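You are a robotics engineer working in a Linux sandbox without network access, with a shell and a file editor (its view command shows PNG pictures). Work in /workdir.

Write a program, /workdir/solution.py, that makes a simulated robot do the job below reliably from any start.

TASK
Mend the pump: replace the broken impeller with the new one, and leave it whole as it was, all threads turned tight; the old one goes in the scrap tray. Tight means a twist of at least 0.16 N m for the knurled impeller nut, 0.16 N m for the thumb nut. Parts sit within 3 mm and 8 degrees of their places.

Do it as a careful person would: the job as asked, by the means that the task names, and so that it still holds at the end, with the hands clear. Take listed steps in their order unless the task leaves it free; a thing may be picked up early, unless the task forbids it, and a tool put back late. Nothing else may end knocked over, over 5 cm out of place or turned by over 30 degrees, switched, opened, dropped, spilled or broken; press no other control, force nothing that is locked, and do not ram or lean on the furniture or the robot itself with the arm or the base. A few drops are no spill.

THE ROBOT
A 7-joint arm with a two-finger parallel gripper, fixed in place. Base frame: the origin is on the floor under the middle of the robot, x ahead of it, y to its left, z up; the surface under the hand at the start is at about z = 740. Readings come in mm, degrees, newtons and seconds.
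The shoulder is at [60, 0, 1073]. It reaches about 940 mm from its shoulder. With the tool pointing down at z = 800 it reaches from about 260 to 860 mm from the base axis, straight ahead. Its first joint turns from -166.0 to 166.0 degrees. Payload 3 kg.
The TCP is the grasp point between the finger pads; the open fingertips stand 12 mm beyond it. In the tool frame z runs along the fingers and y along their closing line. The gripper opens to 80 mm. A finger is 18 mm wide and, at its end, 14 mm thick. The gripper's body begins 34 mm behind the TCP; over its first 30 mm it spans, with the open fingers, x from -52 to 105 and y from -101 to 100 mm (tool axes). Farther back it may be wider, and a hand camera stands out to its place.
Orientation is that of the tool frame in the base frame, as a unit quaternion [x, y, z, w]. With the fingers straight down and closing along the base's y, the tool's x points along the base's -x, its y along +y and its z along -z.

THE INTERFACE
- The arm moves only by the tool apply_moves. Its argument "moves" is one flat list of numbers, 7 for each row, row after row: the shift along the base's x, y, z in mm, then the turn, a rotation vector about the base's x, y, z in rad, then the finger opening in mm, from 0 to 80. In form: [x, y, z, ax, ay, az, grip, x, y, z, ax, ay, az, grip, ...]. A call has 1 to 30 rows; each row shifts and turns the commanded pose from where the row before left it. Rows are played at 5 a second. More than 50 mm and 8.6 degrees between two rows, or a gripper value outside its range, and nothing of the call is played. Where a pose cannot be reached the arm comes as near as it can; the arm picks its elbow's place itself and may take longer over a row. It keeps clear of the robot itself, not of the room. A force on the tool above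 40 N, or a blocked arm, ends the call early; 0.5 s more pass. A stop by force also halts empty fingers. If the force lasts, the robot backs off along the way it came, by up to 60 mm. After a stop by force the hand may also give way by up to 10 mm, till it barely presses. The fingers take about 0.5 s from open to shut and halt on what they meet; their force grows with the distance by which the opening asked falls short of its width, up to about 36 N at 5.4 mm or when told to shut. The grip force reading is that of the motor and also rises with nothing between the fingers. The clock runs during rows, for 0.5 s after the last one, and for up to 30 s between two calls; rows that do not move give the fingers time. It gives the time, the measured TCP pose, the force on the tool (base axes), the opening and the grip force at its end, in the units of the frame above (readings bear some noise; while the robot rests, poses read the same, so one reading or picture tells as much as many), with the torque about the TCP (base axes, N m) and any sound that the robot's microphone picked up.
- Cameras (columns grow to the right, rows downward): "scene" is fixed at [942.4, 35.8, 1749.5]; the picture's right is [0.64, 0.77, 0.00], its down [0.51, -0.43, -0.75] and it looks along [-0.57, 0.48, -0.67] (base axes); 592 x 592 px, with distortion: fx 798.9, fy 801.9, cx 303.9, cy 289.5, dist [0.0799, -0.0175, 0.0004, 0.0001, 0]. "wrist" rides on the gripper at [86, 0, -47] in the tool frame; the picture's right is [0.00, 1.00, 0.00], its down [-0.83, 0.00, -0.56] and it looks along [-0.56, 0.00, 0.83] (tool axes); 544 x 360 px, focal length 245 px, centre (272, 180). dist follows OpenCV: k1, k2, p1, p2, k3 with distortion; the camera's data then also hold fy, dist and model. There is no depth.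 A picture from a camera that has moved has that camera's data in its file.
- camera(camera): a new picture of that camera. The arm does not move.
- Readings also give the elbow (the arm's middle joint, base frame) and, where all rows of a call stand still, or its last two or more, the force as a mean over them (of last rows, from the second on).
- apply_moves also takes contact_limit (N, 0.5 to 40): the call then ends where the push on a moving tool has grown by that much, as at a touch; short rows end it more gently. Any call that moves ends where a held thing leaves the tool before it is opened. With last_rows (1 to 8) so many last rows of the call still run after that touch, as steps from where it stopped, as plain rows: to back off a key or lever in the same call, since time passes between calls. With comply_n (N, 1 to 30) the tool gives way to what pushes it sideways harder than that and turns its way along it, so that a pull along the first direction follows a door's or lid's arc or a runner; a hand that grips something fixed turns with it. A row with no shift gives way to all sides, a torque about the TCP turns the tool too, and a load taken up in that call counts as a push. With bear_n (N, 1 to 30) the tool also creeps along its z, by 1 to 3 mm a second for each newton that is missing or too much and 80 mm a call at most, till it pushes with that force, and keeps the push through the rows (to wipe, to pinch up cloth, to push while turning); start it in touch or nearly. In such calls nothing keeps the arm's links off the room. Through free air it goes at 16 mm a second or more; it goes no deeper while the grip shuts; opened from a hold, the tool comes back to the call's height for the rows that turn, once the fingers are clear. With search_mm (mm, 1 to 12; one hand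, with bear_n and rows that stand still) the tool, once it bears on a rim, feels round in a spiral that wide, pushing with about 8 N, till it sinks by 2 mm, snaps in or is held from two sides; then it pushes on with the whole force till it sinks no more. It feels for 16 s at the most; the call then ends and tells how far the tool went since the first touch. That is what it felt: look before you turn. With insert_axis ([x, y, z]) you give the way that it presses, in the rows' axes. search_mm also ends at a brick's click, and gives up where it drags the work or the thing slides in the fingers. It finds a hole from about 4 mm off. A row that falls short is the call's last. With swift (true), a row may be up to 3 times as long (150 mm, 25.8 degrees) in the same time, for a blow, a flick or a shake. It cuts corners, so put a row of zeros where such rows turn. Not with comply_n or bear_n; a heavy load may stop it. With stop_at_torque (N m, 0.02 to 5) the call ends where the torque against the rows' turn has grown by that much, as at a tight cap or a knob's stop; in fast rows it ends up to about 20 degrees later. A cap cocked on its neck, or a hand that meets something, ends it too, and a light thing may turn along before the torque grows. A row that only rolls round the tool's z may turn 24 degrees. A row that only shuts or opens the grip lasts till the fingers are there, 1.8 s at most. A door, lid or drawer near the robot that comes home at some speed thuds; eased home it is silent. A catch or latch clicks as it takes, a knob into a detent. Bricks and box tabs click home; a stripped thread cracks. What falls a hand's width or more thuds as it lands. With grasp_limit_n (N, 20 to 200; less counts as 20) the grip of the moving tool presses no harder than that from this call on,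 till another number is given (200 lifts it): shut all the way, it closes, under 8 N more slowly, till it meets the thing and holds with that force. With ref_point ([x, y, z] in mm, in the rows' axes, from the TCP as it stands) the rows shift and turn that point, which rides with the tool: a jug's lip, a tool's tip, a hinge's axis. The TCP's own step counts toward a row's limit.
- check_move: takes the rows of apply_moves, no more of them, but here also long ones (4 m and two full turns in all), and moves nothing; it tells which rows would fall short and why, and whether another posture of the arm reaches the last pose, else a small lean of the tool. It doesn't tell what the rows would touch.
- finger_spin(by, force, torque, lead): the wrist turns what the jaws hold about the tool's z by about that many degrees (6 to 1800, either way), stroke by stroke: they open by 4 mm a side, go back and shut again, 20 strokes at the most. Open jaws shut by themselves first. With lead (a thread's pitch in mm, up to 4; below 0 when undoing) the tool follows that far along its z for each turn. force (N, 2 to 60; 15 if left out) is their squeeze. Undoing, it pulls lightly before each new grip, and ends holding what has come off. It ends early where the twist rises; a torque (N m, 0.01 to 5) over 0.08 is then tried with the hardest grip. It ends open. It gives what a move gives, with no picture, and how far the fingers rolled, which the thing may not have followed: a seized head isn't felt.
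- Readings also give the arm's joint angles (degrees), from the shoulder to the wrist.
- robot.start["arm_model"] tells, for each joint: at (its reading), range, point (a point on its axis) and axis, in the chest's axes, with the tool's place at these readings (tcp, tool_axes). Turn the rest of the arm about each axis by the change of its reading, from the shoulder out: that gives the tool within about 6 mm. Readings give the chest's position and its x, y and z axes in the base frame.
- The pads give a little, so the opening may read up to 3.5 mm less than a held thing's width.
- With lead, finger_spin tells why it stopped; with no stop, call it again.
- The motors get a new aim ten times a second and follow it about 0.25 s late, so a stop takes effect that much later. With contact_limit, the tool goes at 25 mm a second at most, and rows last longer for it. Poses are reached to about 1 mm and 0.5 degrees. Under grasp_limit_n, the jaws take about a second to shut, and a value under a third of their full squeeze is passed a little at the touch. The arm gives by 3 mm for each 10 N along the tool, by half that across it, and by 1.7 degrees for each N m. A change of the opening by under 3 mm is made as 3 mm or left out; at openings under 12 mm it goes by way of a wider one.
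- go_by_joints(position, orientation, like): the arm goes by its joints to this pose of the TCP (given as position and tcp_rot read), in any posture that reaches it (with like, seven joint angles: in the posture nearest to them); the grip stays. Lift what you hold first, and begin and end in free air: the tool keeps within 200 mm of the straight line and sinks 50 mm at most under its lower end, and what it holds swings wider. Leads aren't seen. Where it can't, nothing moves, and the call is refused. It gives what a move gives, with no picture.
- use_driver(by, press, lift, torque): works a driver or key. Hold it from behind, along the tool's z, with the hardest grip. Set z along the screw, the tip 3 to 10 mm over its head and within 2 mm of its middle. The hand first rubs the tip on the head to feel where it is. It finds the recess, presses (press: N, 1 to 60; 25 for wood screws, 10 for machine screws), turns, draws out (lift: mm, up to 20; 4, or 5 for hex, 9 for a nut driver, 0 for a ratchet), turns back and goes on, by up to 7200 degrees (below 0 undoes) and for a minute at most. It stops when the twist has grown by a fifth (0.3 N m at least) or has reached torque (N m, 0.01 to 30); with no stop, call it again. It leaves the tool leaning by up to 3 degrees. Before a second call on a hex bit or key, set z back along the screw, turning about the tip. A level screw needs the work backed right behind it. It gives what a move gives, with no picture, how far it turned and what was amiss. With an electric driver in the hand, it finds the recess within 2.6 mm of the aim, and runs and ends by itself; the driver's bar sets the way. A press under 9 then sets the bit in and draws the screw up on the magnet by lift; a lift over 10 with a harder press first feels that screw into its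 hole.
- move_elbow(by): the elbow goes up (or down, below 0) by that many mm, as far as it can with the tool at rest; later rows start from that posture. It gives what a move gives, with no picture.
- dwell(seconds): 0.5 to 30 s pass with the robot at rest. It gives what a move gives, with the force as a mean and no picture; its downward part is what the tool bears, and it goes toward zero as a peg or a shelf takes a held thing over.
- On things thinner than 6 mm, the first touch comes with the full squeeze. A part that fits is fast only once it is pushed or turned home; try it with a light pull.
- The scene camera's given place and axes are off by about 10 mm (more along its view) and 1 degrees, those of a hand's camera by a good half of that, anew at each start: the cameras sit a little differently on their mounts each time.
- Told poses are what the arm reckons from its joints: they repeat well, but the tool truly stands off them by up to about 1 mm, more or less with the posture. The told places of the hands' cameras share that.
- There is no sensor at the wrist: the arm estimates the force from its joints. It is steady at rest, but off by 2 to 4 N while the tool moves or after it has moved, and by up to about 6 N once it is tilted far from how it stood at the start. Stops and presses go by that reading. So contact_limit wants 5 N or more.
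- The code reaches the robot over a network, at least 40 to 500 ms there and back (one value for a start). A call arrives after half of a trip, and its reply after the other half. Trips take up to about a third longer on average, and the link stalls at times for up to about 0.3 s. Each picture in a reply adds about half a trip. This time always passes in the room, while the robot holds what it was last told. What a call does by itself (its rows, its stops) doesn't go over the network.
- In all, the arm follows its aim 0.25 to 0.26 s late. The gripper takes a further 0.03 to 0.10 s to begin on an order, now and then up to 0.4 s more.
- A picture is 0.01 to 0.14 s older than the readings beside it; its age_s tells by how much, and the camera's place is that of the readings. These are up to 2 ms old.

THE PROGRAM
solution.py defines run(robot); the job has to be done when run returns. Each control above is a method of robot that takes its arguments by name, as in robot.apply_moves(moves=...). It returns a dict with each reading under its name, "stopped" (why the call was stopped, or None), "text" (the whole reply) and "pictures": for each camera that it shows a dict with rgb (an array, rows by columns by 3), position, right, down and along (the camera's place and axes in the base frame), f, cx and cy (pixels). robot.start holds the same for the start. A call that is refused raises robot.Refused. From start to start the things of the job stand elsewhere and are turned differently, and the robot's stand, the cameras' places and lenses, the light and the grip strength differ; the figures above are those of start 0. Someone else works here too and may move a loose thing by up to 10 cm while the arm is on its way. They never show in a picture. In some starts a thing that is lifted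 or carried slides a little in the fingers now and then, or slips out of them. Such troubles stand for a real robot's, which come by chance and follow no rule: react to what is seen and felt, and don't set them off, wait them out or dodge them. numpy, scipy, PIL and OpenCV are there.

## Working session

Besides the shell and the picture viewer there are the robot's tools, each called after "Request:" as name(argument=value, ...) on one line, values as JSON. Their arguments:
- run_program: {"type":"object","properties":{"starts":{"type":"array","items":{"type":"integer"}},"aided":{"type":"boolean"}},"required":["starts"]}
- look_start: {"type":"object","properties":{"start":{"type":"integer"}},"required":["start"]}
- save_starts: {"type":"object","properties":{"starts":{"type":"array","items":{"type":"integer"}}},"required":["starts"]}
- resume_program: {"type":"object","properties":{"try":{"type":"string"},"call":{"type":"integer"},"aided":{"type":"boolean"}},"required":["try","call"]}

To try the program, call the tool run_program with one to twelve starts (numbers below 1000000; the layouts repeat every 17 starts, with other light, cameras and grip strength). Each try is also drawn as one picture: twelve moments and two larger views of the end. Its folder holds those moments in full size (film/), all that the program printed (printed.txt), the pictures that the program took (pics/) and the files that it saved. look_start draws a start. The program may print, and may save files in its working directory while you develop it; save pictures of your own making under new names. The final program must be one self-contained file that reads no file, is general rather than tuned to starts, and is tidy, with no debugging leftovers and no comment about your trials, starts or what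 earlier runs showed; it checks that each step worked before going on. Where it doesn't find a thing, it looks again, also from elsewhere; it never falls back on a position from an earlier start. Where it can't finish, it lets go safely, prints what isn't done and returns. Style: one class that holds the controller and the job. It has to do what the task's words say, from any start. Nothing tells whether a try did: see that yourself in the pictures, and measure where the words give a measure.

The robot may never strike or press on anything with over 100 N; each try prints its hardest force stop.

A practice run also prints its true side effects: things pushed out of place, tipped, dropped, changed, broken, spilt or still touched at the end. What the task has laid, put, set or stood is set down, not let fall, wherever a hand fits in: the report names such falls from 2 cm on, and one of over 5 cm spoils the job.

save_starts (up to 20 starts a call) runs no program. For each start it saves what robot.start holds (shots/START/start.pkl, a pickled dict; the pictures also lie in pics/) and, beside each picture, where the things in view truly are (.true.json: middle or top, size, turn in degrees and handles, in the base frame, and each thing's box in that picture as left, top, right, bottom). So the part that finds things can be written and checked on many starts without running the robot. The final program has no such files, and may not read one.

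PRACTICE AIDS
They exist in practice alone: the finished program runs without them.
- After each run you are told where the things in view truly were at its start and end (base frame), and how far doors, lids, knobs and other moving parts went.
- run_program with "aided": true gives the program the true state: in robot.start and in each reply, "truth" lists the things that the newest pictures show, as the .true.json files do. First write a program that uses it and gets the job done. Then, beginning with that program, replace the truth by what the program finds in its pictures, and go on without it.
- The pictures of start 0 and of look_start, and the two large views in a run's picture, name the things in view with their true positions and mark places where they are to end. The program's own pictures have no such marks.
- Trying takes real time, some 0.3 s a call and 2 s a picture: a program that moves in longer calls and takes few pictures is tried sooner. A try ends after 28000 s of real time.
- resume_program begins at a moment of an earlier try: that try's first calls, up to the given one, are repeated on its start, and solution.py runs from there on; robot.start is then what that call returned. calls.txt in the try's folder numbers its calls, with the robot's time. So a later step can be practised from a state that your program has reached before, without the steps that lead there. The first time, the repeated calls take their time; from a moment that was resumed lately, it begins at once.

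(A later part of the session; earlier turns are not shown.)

```bash
cd /workdir && sed -n 680,1100p pump.py; cat dev.py; cat mk.sh; cat lv.py; cat ed.py
```

```text
                yaw, _ = self.best_hand(part, pose_of, yaws, [0])
                pose = pose_of(yaw, 0)
                if -112 < yaw - self.bearing(pose) < 200 and self.clearance(pose, part) > 6 and self.stretch(pose) < REACH:
                    return 0, pose
        yaw, pitch = self.best_hand(part, pose_of, self.any_yaw(part.place), [0, -8, 8, -15, 15, -21, 22, 30])
        return pitch, pose_of(yaw, pitch)

    def reach_down(self, part, pose):
        """Brings the open fingers round a part, feeling for anything in their way."""
        self.grip = part.opening
        over = self.raised(pose, part.height + 18 - part.hold)
        self.move(self.raised(pose, max(self.aim[2], over[2]) - pose[2]))
        self.move(over)
        for _ in range(3):
            if self.lower(pose[2] + 1, 8, 5) or self.pose[2] < pose[2] + 3:
                self.settle(pose)
                return
            self.move(self.raised(pose, self.pose[2] + 3 - pose[2]))
        raise RuntimeError(f'something is in the way of the fingers at the {part.name}')

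    def grasp(self, part, pitch=0.0):
        """Shuts the fingers on a part at its known place, and notes how it lies in them."""
        self.jaws(0)
        if abs(self.width - part.width) > 4:
            self.jaws(part.opening + 10)
            raise RuntimeError(f'the fingers missed the {part.name}')
        self.hold(part, pitch)

    def hold(self, part, pitch=0.0):
        part.offset = self.turn_of(self.pose).inv().apply(part.place - self.pose[:3]) * [1, 0, 1]
        part.pitch, part.twist, part.slide = pitch, part.yaw - self.pose[3], 0.0
        part.untouched, part.first_look = False, None
        self.held = part

    def in_hand(self, view, state):
        """Fits the held part, starting from a state [offset, pitch, twist]; gives the state and the quality."""
        part = self.held

        def pose_of(x):
            x = state + x
            return (view.tcp + view.rot.apply(x[:3]),
                    view.rot * self.turn_of(self.hand(np.zeros(3), 0, x[3])).inv() * self.about_z(x[4]))

        x, quality = self.fit(view, part.model, pose_of, [1.5, 1, 1, 2, 2 if part.period else 1e-2])
        return state + x, quality

    def check_grip(self):
        """Looks whether the held part has moved in the fingers since the first look, and follows it."""
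        part, view = self.held, self.look()
        known = np.r_[part.offset, part.pitch, part.twist]
        if part.first_look is None:
            part.first_look = self.in_hand(view, known)
            return
        first, first_quality = part.first_look
        state, quality = self.in_hand(view, first)
        if quality < 0.85 * first_quality:
            slides = np.array([[x, 0, z] for x in np.arange(-12, 12.1) for z in np.arange(-4, 15.1)])
            guesses = []
            for pivot in np.arange(-40, 41, 4):
                offsets = Rotation.from_euler('y', -pivot, degrees=True).apply(first[:3]) + slides
                rot = view.rot * self.turn_of(self.hand(np.zeros(3), 0, first[3] + pivot)).inv() * self.about_z(first[4])
                scores = self.match(view, part.model[::2], view.tcp + view.rot.apply(offsets), rot)
                guesses.append((scores.max(), np.r_[offsets[scores.argmax()], first[3] + pivot, first[4]]))
            fits = [self.in_hand(view, guess) for _, guess in sorted(guesses, key=lambda pair: -pair[0])[:4]]
            state, quality = max([(state, quality + 0.05), *fits], key=lambda fit: fit[1])
        change = state - first
        large = part.radius > 30
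        if np.linalg.norm(change[:3]) > (0.8 if large else 1.5) or np.abs(change[3:]).max() > (1.5 if large else 5):
            known += change * [1, 0, 1, large or abs(change[3]) > 5, 1]
            part.offset, part.pitch, part.twist = known[:3], known[3], known[4]
            part.slide += np.linalg.norm(change[:3])
            part.first_look = state, quality

    def carrying(self, place, yaw, pitch=None):
        """The pose that brings the lowest point of the held part to a place."""
        part = self.held
        pitch = part.pitch if pitch is None else pitch
        pose = self.hand(place + part.radius * abs(np.sin(np.radians(pitch - part.pitch))) * UP, yaw, pitch)
        pose[:3] -= self.turn_of(pose).apply(part.offset)
        return pose

    def pick(self, part):
        """Takes up a loose part, after a fresh look at it."""
        self.grip = part.opening
        for _ in range(5):
            expected = part.place
            pitch, pose = self.plan_grip(part)
            self.travel(self.viewpoint(part, pose))
            view = self.look()
            if not (self.sight(view, part, expected, 10) or self.sight(view, part, expected, 120)):
                self.locate(part)
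                continue
            pitch, exact = self.plan_grip(part)
            if self.apart(part.place, expected) < 12 and np.abs(exact - pose)[3:].max() < 12:
                self.reach_down(part, exact)
                self.grasp(part, pitch)
                self.check_grip()
                self.rise()
                return
        raise RuntimeError(f'the {part.name} does not stay in one place')

    def set_down(self, place):
        """Lowers the held part till it is felt to stand, and lets go; gives the pose from which to look at it."""
        part = self.held
        level = float(np.clip(part.pitch, -21, 35))
        yaw, pitch = self.best_hand(part, partial(self.carrying, place), self.any_yaw(place),
                                    [level, *(pitch for pitch in (-8, 8, -14, 14, -20, 20, 27) if part is self.old)])
        pose = self.carrying(place, yaw, pitch)
        self.travel(self.raised(pose, 60))
        self.check_grip()
        pose = self.carrying(place, yaw, pitch if part is self.old else float(np.clip(part.pitch, -21, 35)))
        self.move(self.raised(pose, 36 if part is self.old else 14))
        if part is self.old and not self.lower(pose[2] + 12, 8, 4):
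            self.lower(pose[2] + 12, 8, 2)
        for _ in range(3):
            touched = not self.lower(pose[2] - 8, 6, 2)
            if self.pose[2] < pose[2] + 3 or not touched:
                break
        if self.pose[2] > pose[2] + 9:
            raise RuntimeError(f'something lies where the {part.name} was to go')
        part.place, part.yaw = place, self.pose[3] + part.twist
        self.jaws(part.opening)
        self.move(self.raised(self.aim, 75), 25)
        self.move(self.viewpoint(part, pose))

    def park(self):
        part = self.held
        if part.spot is None:
            self.choose_spot(part)
        try:
            self.set_down(part.spot)
        except RuntimeError:
            if self.held:
                self.free[self.apart(self.cells, part.spot) < part.radius] = False
                part.spot = None
            raise
        if not self.sight(self.look(), part, part.place, 25):
            self.locate(part)

    def scrap(self):
        """Sets the broken impeller down in the tray, and checks that it lies there."""
        old, tray = self.old, self.tray
        for _ in range(4):
            expected = tray.place
            self.travel(self.within_reach(self.hand(tray.place + 160 * UP, self.bearing(tray.place) + 90, back=5)))
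            if not self.sight(self.look(), tray, expected, 130):
                self.locate(tray)
            if self.apart(tray.place, expected) < 40:
                break
        nearer = np.clip(self.apart(tray.place, self.shoulder) - 765, 0, 10)
        self.set_down(tray.place - self.about_z(self.bearing(tray.place)).apply([nearer, 0, -TRAY_FLOOR]))
        if not self.in_tray(self.look()) and not any(self.in_tray(self.overview(tray.place, side, 170)) for side in (0, 90)):
            raise RuntimeError('the broken impeller is not seen in the tray')

    def in_tray(self, view):
        if not self.sight(view, self.tray, self.tray.place, 130):
            return False
        floor = self.tray.place + TRAY_FLOOR * UP
        share = self.sample(self.mask(view, 'red'), self.project(view, floor + 6 * UP + self.circle(12, 0))).mean()
        return share < 0.2

    # ---- Threads

    def stroke_pose(self, part, end, rise):
        return self.hand(part.seat + (part.hold + rise) * UP, self.bearing(part.seat) + STROKE[end])

    def swing_back(self, part, pose):
        """Opens the fingers and turns the hand back for the next stroke."""
        level = self.hand(self.aim[:3], self.aim[3])
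        self.play([self.aim, level] + self.path(level, pose, turn=23.9), part.opening)
        self.raise_elbow()

    def unscrew(self, part):
        """Undoes a nut stroke by stroke, till it follows a light pull."""
        rise, advance = part.rise, part.lead * (STROKE[1] - STROKE[0]) / 360
        self.reach_down(part, self.stroke_pose(part, 0, rise))
        for _ in range(22):
            rise = min(rise + advance, 7.0)
            end = self.stroke_pose(part, 1, rise)
            pull = [self.raised(end, 4.5)] if rise > 3.5 else []
            whole = self.play([self.aim] + self.path(self.aim, end, turn=24.1) + pull, 0)
            if abs(self.width - part.width) > 4:
                raise RuntimeError(f'the {part.name} is not between the fingers')
            if whole and pull and self.pose[2] > end[2] + 2.4 and self.force[2] > -6:
                part.place = self.pose[:3] - part.hold * UP
                self.hold(part)
                self.check_grip()
                self.move(self.raised(self.aim, 12), 4)
                return
            if whole and pull:
                self.play([end])
            self.swing_back(part, self.stroke_pose(part, 0, rise))
        part.untouched = False
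        raise RuntimeError(f'the {part.name} does not come off')

    def tighten(self, part):
        """Runs a nut down till the twist rises, and then turns it to the torque."""
        rise, advance = max(part.rise, 0), part.lead * (STROKE[1] - STROKE[0]) / 360
        for _ in range(22):
            rise = max(rise - advance, 0)
            whole = self.play([self.aim] + self.path(self.aim, self.stroke_pose(part, 0, rise), turn=24.1), 0, stop_at_torque=0.2)
            if abs(self.width - part.width) > 4:
                raise RuntimeError(f'the {part.name} is not between the fingers')
            self.swing_back(part, self.stroke_pose(part, 1, rise))
            if not whole and rise < 1.5 and self.torque_down(part):
                return
        raise RuntimeError(f'the {part.name} does not get tight')

    def torque_down(self, part):
        self.settle(self.stroke_pose(part, 1, 0))
        reply = self.robot.finger_spin(by=120, force=60, torque=TIGHT)
        self.read(reply)
        self.grip = part.opening
        tight = 'torque' in (reply['stopped'] or '')
        if tight:
            start = self.hand(part.seat + part.hold * UP, self.aim[3])
            self.settle(start)
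            self.play([self.aim] + self.path(self.aim, start - [0, 0, 0, 24, 0, 0], turn=4), 0)
            self.jaws(part.opening)
        else:
            self.swing_back(part, self.stroke_pose(part, 1, 0))
        return tight

    # ---- Push fits

    def pull_impeller(self):
        """Draws the broken impeller off its shaft, with a new grip whenever the fingers have crept up its hub."""
        part = self.old
        pose = self.hand(self.knurled.seat + (part.level - self.knurled.level + part.hold) * UP, self.seat_hand(part))
        self.grip = part.opening
        self.travel(self.raised(pose, 45))
        for _ in range(12):
            self.settle(self.raised(pose, self.aim[2] - pose[2]))
            for _ in range(3):
                before = self.pose[2]
                if self.lower(pose[2] - 3, 6, 2) or self.pose[2] < pose[2] + 1 or self.pose[2] > before - 1:
                    break
            start = self.raised(pose, self.pose[2] + 0.6 - pose[2])
            self.move(start)
            self.jaws(0)
            self.glide(self.raised(self.aim, 19), 5)
            if self.force[2] > -9 and abs(self.width - part.width) < 3:
                self.glide(self.raised(self.aim, 14), 5)
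            if self.force[2] > -9 and abs(self.width - part.width) < 3:
                part.place = self.pose[:3] - (part.hold + 3) * UP
                self.hold(part)
                self.check_grip()
                return
            self.play([self.raised(self.aim, min(0, self.force[2]) / 2.5)])
            self.jaws(part.opening)
            self.move(self.raised(pose, self.pose[2] + 2 - pose[2]))
        raise RuntimeError('the broken impeller does not come off')

    def press_home(self, part, pose):
        """Pushes the impeller down its shaft till it goes no further; tells whether it got to its seat."""
        for _ in range(4):
            depth = max(self.pose[2] - 8, pose[2] - 0.8) - 12
            before = self.pose[2]
            self.glide(np.r_[self.aim[:2], depth, self.aim[3:]], 2)
            if self.pose[2] < pose[2] + 0.3 or self.pose[2] > before - 1:
                break
        self.play([np.r_[self.aim[:2], self.pose[2], self.aim[3:]]])
        return self.pose[2] < pose[2] + 2

    def slip_on(self, part):
        """Brings the held part over its studs or shaft and lowers it on by feel."""
        def over_seat():
            if not part.period:
                return self.carrying(part.seat, self.bearing(part.seat) + STROKE[1])
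            return self.carrying(part.seat, self.nearest(part.seat_yaw - part.twist, self.seat_hand(part), part.period))

        hover = part.tip - part.level + 4
        self.travel(self.raised(over_seat(), hover + 8))
        for x, y, turn in ((0, 0, 0), (0, 0, 0), (1, 0, 0), (-1, 0, 0), (0, 1, 1), (0, -1, -1), (2, 0, 2), (-2, 0, -2)):
            self.check_grip()
            askew = over_seat()[3] - self.nearest(self.seat_hand(part), over_seat()[3], 60)
            if abs(part.pitch) > 5 or part.slide > 7 or (part is self.new and abs(askew) > 10):
                return False
            turn *= 4 if part is self.new else 0.5
            pose = over_seat() + [*self.about_z(self.aim[3]).apply([0.9 * x, 0.9 * y, 0]), turn, 0, 0]
            self.settle(self.raised(pose, hover))
            if self.sink(part, pose):
                part.rise = self.pose[2] - pose[2]
                part.place = part.seat + part.rise * UP
                self.jaws(part.opening)
                return True
            self.move(self.raised(pose, hover), 4)
        return False

    def sink(self, part, pose):
        """Lowers a part whose holes are over the tips; tells whether they went in."""
        tips = pose[2] + part.tip - part.level
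        self.lower(tips - 9 if part.period else pose[2] + 3, 5.5, 1.2)
        if self.pose[2] > tips - 3:
            return False
        if part is self.new:
            self.lower(pose[2] + 12, 8, 2)
            return self.press_home(part, self.hand(part.seat + part.hold * UP, pose[3]))
        for _ in range(5 if part.period else 0):
            if self.lower(pose[2] - 6, 8, 2.5) or self.pose[2] < pose[2] + 1.5:
                break
        return not part.period or self.pose[2] < pose[2] + 12

    # ---- The job

    def take_off(self, part):
        if not self.held:
            if part.untouched and part.spot is not None:
                self.check_spot(part)
            self.grip = part.opening
            if not self.on_seat(part):
                self.locate(part)
                if part is not self.old:
                    return
                self.pick(part)
            elif part.lead:
                self.unscrew(part)
            elif part is self.old:
                self.pull_impeller()
            else:
                self.reach_down(part, self.hand(part.place + part.hold * UP, self.seat_hand(part)))
                self.grasp(part)
                self.check_grip()
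                self.move(self.raised(self.aim, part.tip - part.level + 4), 6)
        if part is self.old:
            self.scrap()
        else:
            self.park()

    def put_on(self, part):
        seated = not self.held and self.apart(part.place, self.pump) < PUMP_RADIUS and self.on_seat(part)
        if not seated:
            if not self.held:
                self.pick(part)
            if not self.slip_on(part):
                self.park()
                raise RuntimeError(f'the {part.name} needs a new grip')
        if part.lead:
            pose = self.stroke_pose(part, 1, max(part.rise, 0))
            if seated:
                self.reach_down(part, pose)
            self.settle(pose)
            self.tighten(part)
        elif seated and part is self.new and part.rise > 1:
            self.reach_down(part, self.hand(part.place + part.hold * UP, self.seat_hand(part)))
            self.jaws(0)
            self.press_home(part, self.hand(part.seat + part.hold * UP, self.aim[3]))
            self.jaws(part.opening)
        if not self.on_seat(part) or part.rise > 2:
            raise RuntimeError(f'the {part.name} is not seen on its seat')
        part.spot = None

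    def attempt(self, step):
        """Runs a step till its own checks pass; gives what stood in the way if they never do."""
        trouble = None
        for _ in range(7):
            try:
                if trouble:
                    self.get_clear()
                step()
                return None
            except (RuntimeError, self.robot.Refused) as error:
                trouble = error
        return trouble

    def get_clear(self):
        if not self.held:
            self.read(self.robot.dwell(seconds=1.0))
            self.jaws(max(self.grip, self.width + 10, 34) if self.width < 60 else 80)
        self.rise()

    def withdraw(self):
        """Sets down what is still held, and takes the hand up and away from the work."""
        if self.held:
            self.park()
        self.get_clear()
        self.move(self.within_reach(self.raised(self.aim, max(0, self.table + 280 - self.aim[2]))))

    def steps(self):
        layers = [*self.nuts, self.cage, self.plate, self.knurled]
        return [('survey the bench', self.survey),
                *((f'take off the {part.name}', partial(self.take_off, part)) for part in [*layers, self.old]),
                *((f'fit the {part.name}', partial(self.put_on, part)) for part in [self.new, *reversed(layers)])]

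    def work(self):
        steps = self.steps()
        while steps:
            trouble = self.attempt(steps[0][1])
            if trouble:
                print(f'Stopped: {trouble}. Not done: ' + '; '.join(title for title, _ in steps) + '.')
                break
            steps.pop(0)
        if self.attempt(self.withdraw):
            print('Not done: taking the hand clear.')
        elif not steps:
            print('The pump is mended, and the broken impeller lies in the scrap tray.')


def run(robot):
    PumpRepair(robot).work()


# ======================= development harness =======================
import pickle, traceback, time, json
STOP_AFTER = None
class Dev(PumpRepair):
    def __init__(self, robot):
        self.f = open('log.txt', 'w'); self.depth = 0; self.n = 0; self.truth = []; self.calls = 0
        for name in ('apply_moves', 'camera', 'finger_spin', 'go_by_joints', 'move_elbow', 'dwell'):
            pass
        self.raw = robot
        super().__init__(Record(start=robot.start, Refused=robot.Refused, **{n: partial(self.call, n) for n in
                         ('apply_moves', 'camera', 'finger_spin', 'go_by_joints', 'move_elbow', 'dwell')}))
    def log(self, *a):
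        print('  ' * self.depth + ' '.join(self.fmt(x) for x in a), file=self.f, flush=True)
    def fmt(self, x):
        if isinstance(x, Record): return getattr(x, 'name', 'view%s' % getattr(x, 'n', ''))
        if isinstance(x, np.ndarray): return str(np.round(x.astype(float), 1).tolist()) if x.size < 12 else 'arr'
        if isinstance(x, (float, np.floating)): return '%.2f' % x
        if isinstance(x, (tuple, list)): return '(' + ' '.join(self.fmt(y) for y in x[:8]) + ')'
        return 'fn' if callable(x) else str(x)
    def call(self, name, **kw):
        self.calls += 1
        r = getattr(self.raw, name)(**kw)
        if name == 'camera':
            self.truth = r.get('truth') or []; self.pic = r['pictures'][kw['camera']]
        else:
            m = np.array(kw.pop('moves', [0] * 7)).reshape(-1, 7)
            extra = r['text'].split('chest axes')[1].split('\n', 1)[-1].replace('\n', ' | ')[:200] if '\n' in r['text'].split('chest axes')[1] else ''
            self.log('#%d' % self.calls, r['time_s'], name if name != 'apply_moves' else '%dr %s a%.0f g%.0f' % (len(m), np.round(m[:, :3].sum(0), 1).tolist(), np.degrees(m[:, 5].sum()), m[-1, 6]),
                     kw if name != 'go_by_joints' and kw else '', '->', r['position'], 'F', r['force'], 'Tz', r['ft_torque'][2], 'w', r['gripper_width'], 'gf', r['grasp_force'], 'j3', r['joint angles'][2], extra)
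            if 'sound' in extra or 'heard' in extra: print(r['time_s'], extra[:100])
        return r
    def look(self):
        v = super().look(); self.n += 1; v.n = self.n
        pic = dict(self.pic); pic['rgb'] = cv2.imencode('.png', np.asarray(pic['rgb'], np.uint8)[..., ::-1], [cv2.IMWRITE_PNG_COMPRESSION, 3])[1]
        h = self.held
        pickle.dump(dict(pic=pic, truth=self.truth, width=self.width, mount=self.mount, lens=vars(self.lens), tint=self.tint, table=self.table, pump=self.pump, pump_yaw=self.pump_yaw, pose=self.pose,
                         held=h and dict(name=h.name, state=np.r_[h.offset, h.pitch, h.twist], first=h.first_look)), open('L%03d.pkl' % self.n, 'wb'))
        self.log('#%d LOOK' % self.calls, self.n, self.pose); return v
    def true(self, part, place):
        key = {'impeller nut': 'knurled', 'scrap tray': 'scrap tray'}.get(part.name, part.name.rstrip(' 123'))
        ts = [t for t in self.truth if key in t['name'] and 'centre' in t]
        if not ts or place is None: return 'truth -'
        t = min(ts, key=lambda t: np.linalg.norm(np.array(t['centre']) - place))
        c = np.array(t['centre']) - [0, 0, part.height / 2]
        return 'truth %s yaw %s tilt %s err %s' % (c.tolist(), t['yaw'], t.get('tilt'), np.round(place - c, 1).tolist())
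    def refine(self, view, part, *a):
        r = super().refine(view, part, *a); self.lastfit = r; return r
    def search(self, view, part, around, radius, allowed=None):
        t = time.time(); r = super().search(view, part, around, radius, allowed)
        if self.wall is not None: self.log('search', part, view, 'R', radius, r, self.true(part, r[0]), 't', time.time() - t)
        return r
    def on_seat(self, part):
        s = part.seat.copy(); r = super().on_seat(part); self.log('seat', part, r, self.lastfit, 'd', self.lastfit[0] - s, 'dyaw', self.lastfit[1] - self.pump_yaw, self.true(part, self.lastfit[0])); return r
    def check_grip(self):
        p = self.held; self.fits = []; super().check_grip()
        place = self.pose[:3] + self.turn_of(self.pose).apply(p.offset)
        self.log('grip', p, 'state', np.r_[p.offset, p.pitch, p.twist], 'slide', p.slide, 'first', p.first_look, 'fits', self.fits[:1], max(self.fits, key=lambda f: f[1]) if len(self.fits) > 1 else '', self.true(p, place))
        if p.slide: print('%.0f slid' % self.reply['time_s'], p.name, self.fmt(np.r_[p.offset, p.pitch]))
    def in_hand(self, view, state):
        r = super().in_hand(view, state); self.fits.append(r); return r
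    def calibrate(self, views, radius):
        super().calibrate(views, radius); self.log('calib', self.mount, self.pump, self.pump_yaw, self.true(self.cage, self.pump + 70 * UP))
    def attempt(self, step):
        def wrapped():
            try: step()
            except Exception as e:
                self.log('TROUBLE', repr(e)); print('%.0f' % self.reply['time_s'], 'TROUBLE', str(e)[:90])
                if not isinstance(e, (RuntimeError, self.robot.Refused)): traceback.print_exc(file=self.f); traceback.print_exc()
                elif self.truth:
                    self.call('camera', camera='scene'); self.log('scene truth', json.dumps([(t['name'], t.get('centre'), t.get('tilt')) for t in self.truth]))
                raise
        r = super().attempt(wrapped)
        self.k = getattr(self, 'k', 0) + 1
        skip = ('robot', 'raw', 'f', 'pic', 'reply', 'cells')
        pickle.dump({k: v for k, v in vars(self).items() if k not in skip}, open('state%02d.pkl' % self.k, 'wb'))
        self.log('STEP', self.k, 'call', self.calls, 'time', self.reply['time_s'], r, [(p, p.spot) for p in self.things if p.spot is not None] if self.k == 1 else '')
        return r
    def steps(self):
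        return super().steps()[:STOP_AFTER]
def _trace(name):
    base = getattr(Dev, name)
    def f(self, *a, **k):
        self.log('>' + name, *a); self.depth += 1
        try: return base(self, *a, **k)
        finally: self.depth -= 1
    setattr(Dev, name, f)
for _n in 'take_off put_on pick park scrap locate unscrew tighten torque_down pull_impeller press_home slip_on sink reach_down set_down check_spot settle'.split():
    if hasattr(Dev, _n): _trace(_n)
def run(robot):
    d = Dev(robot); d.work(); print('t', d.reply['time_s'], 'pics', d.n, 'calls', d.calls)
#!/bin/bash
# usage: mk.sh ['extra python']
cd /workdir; cat pump.py dev.py > solution.py; echo "$1" >> solution.py; python3 -m pyflakes solution.py 2>/dev/null | grep -v redefinition; python3 -c "import solution"
import pickle,sys,cv2,numpy as np
from pump import *
def load(run,n):
    d=pickle.load(open(f'runs/{run}/L{int(n):03d}.pkl','rb')); d['pic']['rgb']=cv2.imdecode(d['pic']['rgb'],1)[...,::-1].copy(); return d
_S=pickle.load(open('shots/0/start.pkl','rb'))
def restore(run,n,state=None):
    d=load(run,n); r=Record(start=_S,Refused=KeyError,camera=lambda camera:{'pictures':{'wrist':d['pic']}}); P=PumpRepair(r)
    if state:
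        st=pickle.load(open(f'runs/{run}/state{state:02d}.pkl','rb')); P.free,P.wall=st['free'],st['wall']
        for a,b in zip(P.things,st['things']):
            for k in ('place','yaw','spot','seat','seat_yaw','rise','untouched'): setattr(a,k,getattr(b,k))
    for k in ('width','mount','tint','table','pump','pump_yaw','pose'): setattr(P,k,d[k])
    P.lens=Record(**d['lens']); v=P.look(); v.rgb=d['pic']['rgb']; return P,v,d
def tile(ims,n,out='v/a.png'):
    h=max(i.shape[0] for i in ims);w=max(i.shape[1] for i in ims)
    L=[np.pad(i,((0,h-i.shape[0]),(0,w-i.shape[1]),(0,0))) for i in ims]
    while len(L)%n: L.append(np.zeros_like(L[0]))
    cv2.imwrite(out,np.vstack([np.hstack(L[i:i+n]) for i in range(0,len(L),n)]))
if __name__=='__main__':
    ims=[]
    for a in sys.argv[3:]:
        run,ns=a.split(':')
        for n in ns.split(','):
            P,v,d=restore(run,n); im=v.rgb[...,::-1].copy(); cs,_=cv2.findContours((v.sight>0).astype(np.uint8),cv2.RETR_LIST,cv2.CHAIN_APPROX_SIMPLE); cv2.drawContours(im,cs,-1,(255,0,255),1)
            im=cv2.resize(im,None,fx=float(sys.argv[2]),fy=float(sys.argv[2]),interpolation=cv2.INTER_CUBIC); cv2.putText(im,f'{run} {n}',(5,16),0,.5,(0,255,255),1); ims.append(im)
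    tile(ims,int(sys.argv[1]))
class F:
    def __init__(s,f='pump.py'): s.f=f; s.s=open(f).read()
    def rep(s,a,b):
        assert s.s.count(a)==1,(s.s.count(a),a)
        s.s=s.s.replace(a,b); open(s.f,'w').write(s.s); return s
    def cut(s,a,b,new):
        i=s.s.index(a); j=s.s.index(b,i+1); s.s=s.s[:i]+new+s.s[j:]; open(s.f,'w').write(s.s); return s
```

```bash
cd /workdir && for s in 0 5 12; do echo "=== $s"; grep -n -A1 "TROUBLE" runs/030_start$s/log.txt | cut -c1-700 | head -24; done
```

```text
=== 0
209:TROUBLE RuntimeError('the thumb nut 3 slipped out of the fingers')
210-scene truth [["new impeller", [315.0, 517.0, 753.0], 0], ["suction plate", [200.0, 665.0, 815.0], 0], ["strainer cage", [200.0, 665.0, 831.0], 0], ["thumb nut", [411.0, 545.0, 747.0], 0], ["thumb nut", [145.0, 500.0, 747.0], 0], ["thumb nut", [246.0, 485.0, 753.0], 90], ["scrap", null, null], ["scrap tray", [395.0, 687.0, 755.0], 0]]
--
244:TROUBLE RuntimeError('the thumb nut 3 is not in sight')
245-scene truth [["new impeller", [315.0, 517.0, 753.0], 0], ["suction plate", [200.0, 665.0, 815.0], 0], ["strainer cage", [200.0, 665.0, 831.0], 0], ["thumb nut", [411.0, 545.0, 747.0], 0], ["thumb nut", [145.0, 500.0, 747.0], 0], ["thumb nut", [246.0, 485.0, 753.0], 90], ["scrap", null, null], ["scrap tray", [395.0, 687.0, 755.0], 0]]
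--
279:TROUBLE RuntimeError('the thumb nut 3 is not in sight')
280-scene truth [["new impeller", [315.0, 517.0, 753.0], 0], ["suction plate", [200.0, 665.0, 815.0], 0], ["strainer cage", [200.0, 665.0, 831.0], 0], ["thumb nut", [411.0, 545.0, 747.0], 0], ["thumb nut", [145.0, 500.0, 747.0], 0], ["thumb nut", [246.0, 485.0, 753.0], 90], ["scrap", null, null], ["scrap tray", [395.0, 687.0, 755.0], 0]]
--
314:TROUBLE RuntimeError('the thumb nut 3 is not in sight')
315-scene truth [["new impeller", [315.0, 517.0, 753.0], 0], ["suction plate", [200.0, 665.0, 815.0], 0], ["strainer cage", [200.0, 665.0, 831.0], 0], ["thumb nut", [411.0, 545.0, 747.0], 0], ["thumb nut", [145.0, 500.0, 747.0], 0], ["thumb nut", [246.0, 485.0, 753.0], 90], ["scrap", null, null], ["scrap tray", [395.0, 687.0, 755.0], 0]]
--
349:TROUBLE RuntimeError('the thumb nut 3 is not in sight')
350-scene truth [["new impeller", [315.0, 517.0, 753.0], 0], ["suction plate", [200.0, 665.0, 815.0], 0], ["strainer cage", [200.0, 665.0, 831.0], 0], ["thumb nut", [411.0, 545.0, 747.0], 0], ["thumb nut", [145.0, 500.0, 747.0], 0], ["thumb nut", [246.0, 485.0, 753.0], 90], ["scrap", null, null], ["scrap tray", [395.0, 687.0, 755.0], 0]]
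--
384:TROUBLE RuntimeError('the thumb nut 3 is not in sight')
385-scene truth [["new impeller", [315.0, 517.0, 753.0], 0], ["suction plate", [200.0, 665.0, 815.0], 0], ["strainer cage", [200.0, 665.0, 831.0], 0], ["thumb nut", [411.0, 545.0, 747.0], 0], ["thumb nut", [145.0, 500.0, 747.0], 0], ["thumb nut", [246.0, 485.0, 753.0], 90], ["scrap", null, null], ["scrap tray", [395.0, 687.0, 755.0], 0]]
--
419:TROUBLE RuntimeError('the thumb nut 3 is not in sight')
420-scene truth [["new impeller", [315.0, 517.0, 753.0], 0], ["suction plate", [200.0, 665.0, 815.0], 0], ["strainer cage", [200.0, 665.0, 831.0], 0], ["thumb nut", [411.0, 545.0, 747.0], 0], ["thumb nut", [145.0, 500.0, 747.0], 0], ["thumb nut", [246.0, 485.0, 753.0], 90], ["scrap", null, null], ["scrap tray", [395.0, 687.0, 755.0], 0]]
=== 5
423:TROUBLE RuntimeError('the new impeller slipped out of the fingers')
424-scene truth [["new impeller", [262.0, 510.0, 753.0], 0], ["suction plate", [414.0, 520.0, 749.0], 0], ["knurled impeller nut", [59.0, 450.0, 747.0], 0], ["thumb nut", [185.0, 451.0, 747.0], 0], ["broken impeller", [295.0, 668.0, 757.0], 0], ["scrap", null, null], ["scrap tray", [295.0, 668.0, 755.0], 0]]
--
450:TROUBLE RuntimeError('the new impeller slipped out of the fingers')
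451-scene truth [["new impeller", [195.0, 540.0, 754.0], 177], ["suction plate", [414.0, 520.0, 749.0], 0], ["strainer cage", [-100.0, 600.0, 761.0], 0], ["knurled impeller nut", [59.0, 450.0, 747.0], 0], ["thumb nut", [-20.0, 455.0, 747.0], 0], ["thumb nut", [-85.0, 480.0, 747.0], 0], ["thumb nut", [185.0, 451.0, 747.0], 0], ["broken impeller", [295.0, 668.0, 757.0], 0], ["scrap", null, null], ["scrap tray", [295.0, 668.0, 755.0], 0], ["leaflet", [15.0, 922.0, 873.0], 0]]
--
492:TROUBLE RuntimeError('the new impeller is not in sight')
493-#377 752.30 dwell {'seconds': 1.0} -> (103.50 612.20 1060.60) F (-0.80 -1.50 -1.40) Tz 0.12 w 37.00 gf 0.10 j3 26.40 
--
533:TROUBLE RuntimeError('the new impeller is not in sight')
534-#403 810.60 dwell {'seconds': 1.0} -> (103.00 612.30 1060.50) F (-0.70 -0.90 -2.10) Tz 0.04 w 36.00 gf 0.10 j3 25.60 
--
574:TROUBLE RuntimeError('the new impeller is not in sight')
575-#429 869.20 dwell {'seconds': 1.0} -> (103.30 612.40 1060.20) F (-1.90 -1.80 -0.70) Tz 0.01 w 36.00 gf 0.10 j3 24.90 
--
615:TROUBLE RuntimeError('the new impeller is not in sight')
616-#455 928.40 dwell {'seconds': 1.0} -> (103.20 612.80 1060.30) F (-1.00 -1.90 -2.60) Tz 0.01 w 36.00 gf 0.00 j3 24.40 
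--
656:TROUBLE RuntimeError('the new impeller is not in sight')
657-STEP 9 call 480 time 984.20 the new impeller is not in sight 
=== 12
78:TROUBLE RuntimeError('the thumb nut 1 slipped out of the fingers')
79-scene truth [["suction plate", [150.0, 565.0, 815.0], 0], ["strainer cage", [150.0, 565.0, 831.0], 0], ["knurled impeller nut", [150.0, 565.0, 821.0], 0], ["thumb nut", [30.0, 295.0, 552.0], 33], ["thumb nut", [103.0, 538.0, 845.0], 0], ["thumb nut", [197.0, 538.0, 845.0], 0], ["scrap", null, null], ["leaflet", [64.0, 818.0, 873.0], 0]]
--
113:TROUBLE RuntimeError('the thumb nut 1 is not in sight')
114-scene truth [["new impeller", [114.0, 443.0, 753.0], 0], ["suction plate", [150.0, 565.0, 815.0], 0], ["strainer cage", [150.0, 565.0, 831.0], 0], ["thumb nut", [103.0, 538.0, 845.0], 0], ["thumb nut", [197.0, 538.0, 845.0], 0], ["leaflet", [64.0, 818.0, 873.0], 0]]
--
148:TROUBLE RuntimeError('the thumb nut 1 is not in sight')
149-scene truth [["new impeller", [114.0, 443.0, 753.0], 0], ["suction plate", [150.0, 565.0, 815.0], 0], ["strainer cage", [150.0, 565.0, 831.0], 0], ["thumb nut", [103.0, 538.0, 845.0], 0], ["thumb nut", [197.0, 538.0, 845.0], 0], ["leaflet", [64.0, 818.0, 873.0], 0]]
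--
183:TROUBLE RuntimeError('the thumb nut 1 is not in sight')
184-scene truth [["new impeller", [114.0, 443.0, 753.0], 0], ["suction plate", [150.0, 565.0, 815.0], 0], ["strainer cage", [150.0, 565.0, 831.0], 0], ["thumb nut", [103.0, 538.0, 845.0], 0], ["thumb nut", [197.0, 538.0, 845.0], 0], ["leaflet", [64.0, 818.0, 873.0], 0]]
--
218:TROUBLE RuntimeError('the thumb nut 1 is not in sight')
219-scene truth [["new impeller", [114.0, 443.0, 753.0], 0], ["suction plate", [150.0, 565.0, 815.0], 0], ["strainer cage", [150.0, 565.0, 831.0], 0], ["thumb nut", [103.0, 538.0, 845.0], 0], ["thumb nut", [197.0, 538.0, 845.0], 0], ["leaflet", [64.0, 818.0, 873.0], 0]]
--
253:TROUBLE RuntimeError('the thumb nut 1 is not in sight')
254-scene truth [["new impeller", [114.0, 443.0, 753.0], 0], ["suction plate", [150.0, 565.0, 815.0], 0], ["strainer cage", [150.0, 565.0, 831.0], 0], ["thumb nut", [103.0, 538.0, 845.0], 0], ["thumb nut", [197.0, 538.0, 845.0], 0], ["leaflet", [64.0, 818.0, 873.0], 0]]
--
288:TROUBLE RuntimeError('the thumb nut 1 is not in sight')
289-scene truth [["new impeller", [114.0, 443.0, 753.0], 0], ["suction plate", [150.0, 565.0, 815.0], 0], ["strainer cage", [150.0, 565.0, 831.0], 0], ["thumb nut", [103.0, 538.0, 845.0], 0], ["thumb nut", [197.0, 538.0, 845.0], 0], ["leaflet", [64.0, 818.0, 873.0], 0]]
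```

```bash
cd /workdir && for s in 0 1 2 3 4 5 6 7 8 9 12 14; do echo "=== $s"; grep "TROUBLE\|slid" runs/030_start$s/printed.txt | grep -v cage | cut -c1-90 | head -14; done; ls runs/030_start0 | grep -v "^L\|^state"
```

```text
=== 0
334 TROUBLE the thumb nut 3 slipped out of the fingers
375 TROUBLE the thumb nut 3 is not in sight
416 TROUBLE the thumb nut 3 is not in sight
458 TROUBLE the thumb nut 3 is not in sight
500 TROUBLE the thumb nut 3 is not in sight
542 TROUBLE the thumb nut 3 is not in sight
584 TROUBLE the thumb nut 3 is not in sight
=== 1
=== 2
628 slid new impeller [-1.3, 0.0, 26.9, 2.1]
=== 3
388 slid suction plate [0.1, 0.0, 24.8, -0.1]
586 slid new impeller [-2.1, 0.0, 26.7, 4.0]
602 slid new impeller [-1.8, 0.0, 25.7, 5.0]
620 slid new impeller [-0.6, 0.0, 24.9, 3.8]
638 TROUBLE the new impeller is not seen on its seat
670 TROUBLE the impeller nut slipped out of the fingers
689 TROUBLE the impeller nut slipped out of the fingers
718 slid impeller nut [8.7, 0.0, 16.9, -21.0]
726 TROUBLE the impeller nut needs a new grip
744 TROUBLE the impeller nut slipped out of the fingers
914 slid suction plate [0.3, 0.0, 22.9, -0.2]
=== 4
519 slid broken impeller [-1.3, 0.0, 29.2, -1.1]
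754 TROUBLE the fingers missed the suction plate
=== 5
668 TROUBLE the new impeller slipped out of the fingers
693 TROUBLE the new impeller slipped out of the fingers
750 TROUBLE the new impeller is not in sight
808 TROUBLE the new impeller is not in sight
866 TROUBLE the new impeller is not in sight
926 TROUBLE the new impeller is not in sight
984 TROUBLE the new impeller is not in sight
=== 6
724 TROUBLE the broken impeller does not come off
822 TROUBLE the new impeller needs a new grip
=== 7
=== 8
457 slid impeller nut [-0.3, 0.0, 18.1, 0.0]
509 TROUBLE the new impeller slipped out of the fingers
=== 9
367 TROUBLE the suction plate slipped out of the fingers
684 TROUBLE the new impeller slipped out of the fingers
697 TROUBLE the new impeller slipped out of the fingers
741 TROUBLE the fingers missed the impeller nut
=== 12
119 TROUBLE the thumb nut 1 slipped out of the fingers
160 TROUBLE the thumb nut 1 is not in sight
202 TROUBLE the thumb nut 1 is not in sight
244 TROUBLE the thumb nut 1 is not in sight
286 TROUBLE the thumb nut 1 is not in sight
328 TROUBLE the thumb nut 1 is not in sight
370 TROUBLE the thumb nut 1 is not in sight
=== 14
366 slid suction plate [0.3, 0.0, 23.5, 0.1]
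calls.txt
film
film.png
log.txt
pics
printed.txt
solution.py
```

```bash
cd /workdir && for s in 0 3 5 8 9 12; do echo "=== $s"; grep -B6 "TROUBLE.*slipped" runs/030_start$s/log.txt | grep "#\|TROUBLE" | grep -v LOOK | cut -c1-210 | sed 's/^ *//' | awk '{a[NR]=$0} /TROUBLE/{print a[NR-2]; print a[NR-1]; print $0}'; done
```

```text
=== 0
#168 332.00 1r [0.0, 0.0, 10.0] a0 g0  -> (246.50 638.80 884.80) F (-0.10 -0.80 0.00) Tz -0.06 w 23.80 gf 36.20 j3 41.70 
#169 334.10 7r [-26.5, -138.9, -0.0] a-50 g0  -> (220.20 500.30 884.50) F (-0.50 0.40 0.60) Tz -0.03 w 0.00 gf 26.90 j3 40.80 heard: thud | stopped in row 7: the held thing left the tool; the commanded po
TROUBLE RuntimeError('the thumb nut 3 slipped out of the fingers')
=== 3
#407 669.10 6r [0.0, 0.0, 130.8] a0 g0  -> (150.10 548.70 884.40) F (-0.30 1.90 -1.90) Tz -0.28 w 22.00 gf 41.60 j3 26.30 
#408 669.90 12r [49.3, 165.4, 0.0] a91 g0  -> (153.70 561.30 884.80) F (-1.70 -0.20 -1.50) Tz -0.14 w 0.00 gf 29.20 j3 26.90 heard: thud | stopped in row 1: the held thing left the tool; the commanded pose 
TROUBLE RuntimeError('the impeller nut slipped out of the fingers')
#425 686.90 6r [0.0, 0.0, 131.1] a0 g0  -> (150.90 546.90 885.30) F (-0.90 -0.40 -2.20) Tz -0.09 w 21.80 gf 42.10 j3 27.70 
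#426 688.80 12r [48.4, 167.3, 0.0] a92 g0  -> (179.90 642.50 884.20) F (-1.50 1.60 -1.90) Tz 0.01 w 0.00 gf 32.40 j3 33.20 heard: thud | stopped in row 7: the held thing left the tool; the commanded pose is
TROUBLE RuntimeError('the impeller nut slipped out of the fingers')
#472 741.80 1r [0.0, 0.0, 0.0] a0 g0  -> (150.40 549.80 754.20) F (-1.10 1.30 0.20) Tz 0.10 w 21.80 gf 42.60 j3 18.20 
#474 743.60 6r [0.0, 0.0, 131.0] a0 g0  -> (149.50 549.80 854.50) F (-0.60 1.70 -1.00) Tz -0.01 w 0.00 gf 32.30 j3 26.40 stopped in row 5: the held thing left the tool; the commanded pose is now the measure
TROUBLE RuntimeError('the impeller nut slipped out of the fingers')
#811 1176.90 1r [0.0, 0.0, 0.0] a0 g0  -> (-5.40 685.30 782.50) F (-1.90 1.20 -1.50) Tz -0.04 w 33.10 gf 42.20 j3 10.20 
#813 1178.70 6r [0.0, 0.0, 131.0] a0 g0  -> (-5.50 685.70 865.10) F (-0.60 1.00 -2.20) Tz 0.05 w 0.00 gf 32.60 j3 10.80 stopped in row 4: the held thing left the tool; the commanded pose is now the measured
TROUBLE RuntimeError('the strainer cage slipped out of the fingers')
#974 1350.20 1r [0.0, 0.0, 0.0] a0 g0  -> (-4.40 685.50 782.10) F (-0.40 1.00 -0.50) Tz 0.26 w 33.10 gf 42.30 j3 14.90 
#976 1351.70 6r [0.0, 0.0, 130.9] a0 g0  -> (-5.00 685.30 855.70) F (-1.30 0.80 -1.60) Tz -0.10 w 0.00 gf 32.90 j3 17.10 stopped in row 4: the held thing left the tool; the commanded pose is now the measure
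TROUBLE RuntimeError('the strainer cage slipped out of the fingers')
=== 5
#328 665.80 1r [0.0, 0.0, 0.0] a0 g0  -> (263.60 509.40 765.30) F (-1.30 -0.80 -1.80) Tz 0.05 w 22.50 gf 36.10 j3 31.20 
#330 668.20 6r [0.0, 0.0, 130.6] a0 g0  -> (263.20 509.10 844.00) F (-1.30 -0.70 -4.10) Tz 0.05 w 0.00 gf 25.30 j3 40.30 stopped in row 4: the held thing left the tool; the commanded pose is now the measure
TROUBLE RuntimeError('the new impeller slipped out of the fingers')
#348 691.10 6r [0.0, 0.0, 130.9] a0 g0  -> (261.60 509.80 897.00) F (-2.00 -2.90 -3.70) Tz 0.05 w 22.50 gf 35.80 j3 46.30 
#349 693.20 5r [-162.3, 105.3, 0.0] a-30 g0  -> (103.30 612.60 896.70) F (-1.70 -0.90 -1.10) Tz 0.05 w 0.00 gf 28.00 j3 39.30 stopped in row 5: the held thing left the tool; the commanded pose is now the me
TROUBLE RuntimeError('the new impeller slipped out of the fingers')
=== 8
#311 507.40 1r [0.0, 0.0, 0.0] a0 g0  -> (257.00 451.60 765.00) F (0.30 -0.20 2.60) Tz 0.23 w 22.50 gf 31.10 j3 30.30 
#313 509.40 6r [0.0, 0.0, 130.9] a0 g0  -> (256.30 451.30 896.10) F (0.20 1.10 -1.00) Tz 0.16 w 0.00 gf 21.80 j3 53.90 heard: thud | stopped in row 6: the held thing left the tool; the commanded pose is now
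TROUBLE RuntimeError('the new impeller slipped out of the fingers')
#593 843.00 1r [0.0, 0.0, 0.0] a0 g0  -> (-150.00 645.20 782.00) F (-0.10 0.40 -0.80) Tz 0.23 w 32.90 gf 31.40 j3 14.90 
#595 844.30 6r [0.0, 0.0, 131.0] a0 g0  -> (-150.50 645.10 861.30) F (-0.80 0.50 -0.60) Tz 0.06 w 0.00 gf 24.70 j3 17.40 stopped in row 4: the held thing left the tool; the commanded pose is now the measure
TROUBLE RuntimeError('the strainer cage slipped out of the fingers')
#668 910.80 1r [0.0, 0.0, 17.7] a0 g0  -> (50.10 612.60 913.80) F (-0.90 0.80 -1.20) Tz 0.02 w 32.90 gf 30.80 j3 17.20 
#669 912.80 6r [-200.0, 32.1, -0.2] a3 g0  -> (-150.10 645.50 913.10) F (0.10 1.10 0.50) Tz 0.09 w 0.00 gf 24.20 j3 20.90 heard: thud | stopped in row 6: the held thing left the tool; the commanded pose i
TROUBLE RuntimeError('the strainer cage slipped out of the fingers')
=== 9
#208 364.40 1r [0.0, 0.0, 0.0] a0 g0  -> (470.00 328.00 822.80) F (-0.40 -0.70 -0.60) Tz -0.21 w 40.70 gf 36.20 j3 17.90 
#210 366.60 8r [0.0, 0.0, 47.5] a0 g0  -> (470.00 327.90 869.20) F (1.50 1.20 -0.10) Tz -0.32 w 0.00 gf 26.60 j3 20.70 stopped in row 8: the held thing left the tool; the commanded pose is now the measured on
TROUBLE RuntimeError('the suction plate slipped out of the fingers')
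#454 682.30 1r [0.0, 0.0, 0.0] a0 g0  -> (410.50 506.20 763.90) F (1.80 -1.10 -1.60) Tz 0.02 w 22.40 gf 35.80 j3 36.20 
#456 683.80 6r [0.0, 0.0, 131.0] a0 g0  -> (410.70 506.00 830.70) F (2.00 -1.50 -1.80) Tz -0.16 w 0.00 gf 25.60 j3 41.90 stopped in row 4: the held thing left the tool; the commanded pose is now the measure
TROUBLE RuntimeError('the new impeller slipped out of the fingers')
#469 695.30 1r [0.0, 0.0, 0.0] a0 g0  -> (411.50 506.20 764.10) F (2.00 0.90 -1.70) Tz -0.19 w 22.40 gf 36.20 j3 36.20 
#471 697.00 6r [0.0, 0.0, 131.2] a0 g0  -> (411.20 506.20 881.70) F (2.00 -0.70 -1.00) Tz -0.28 w 0.00 gf 28.10 j3 46.10 stopped in row 6: the held thing left the tool; the commanded pose is now the measure
TROUBLE RuntimeError('the new impeller slipped out of the fingers')
=== 12
#62 116.60 1r [0.0, 0.0, 10.0] a0 g0  -> (150.00 618.40 885.00) F (0.60 1.80 -1.20) Tz 0.10 w 24.10 gf 36.80 j3 20.60 
#63 119.30 10r [-155.0, -183.5, -0.2] a-76 g0  -> (-4.40 435.10 884.90) F (1.00 1.30 -0.30) Tz 0.00 w 0.00 gf 28.50 j3 22.10 heard: thud | stopped in row 10: the held thing left the tool; the commanded po
TROUBLE RuntimeError('the thumb nut 1 slipped out of the fingers')
```

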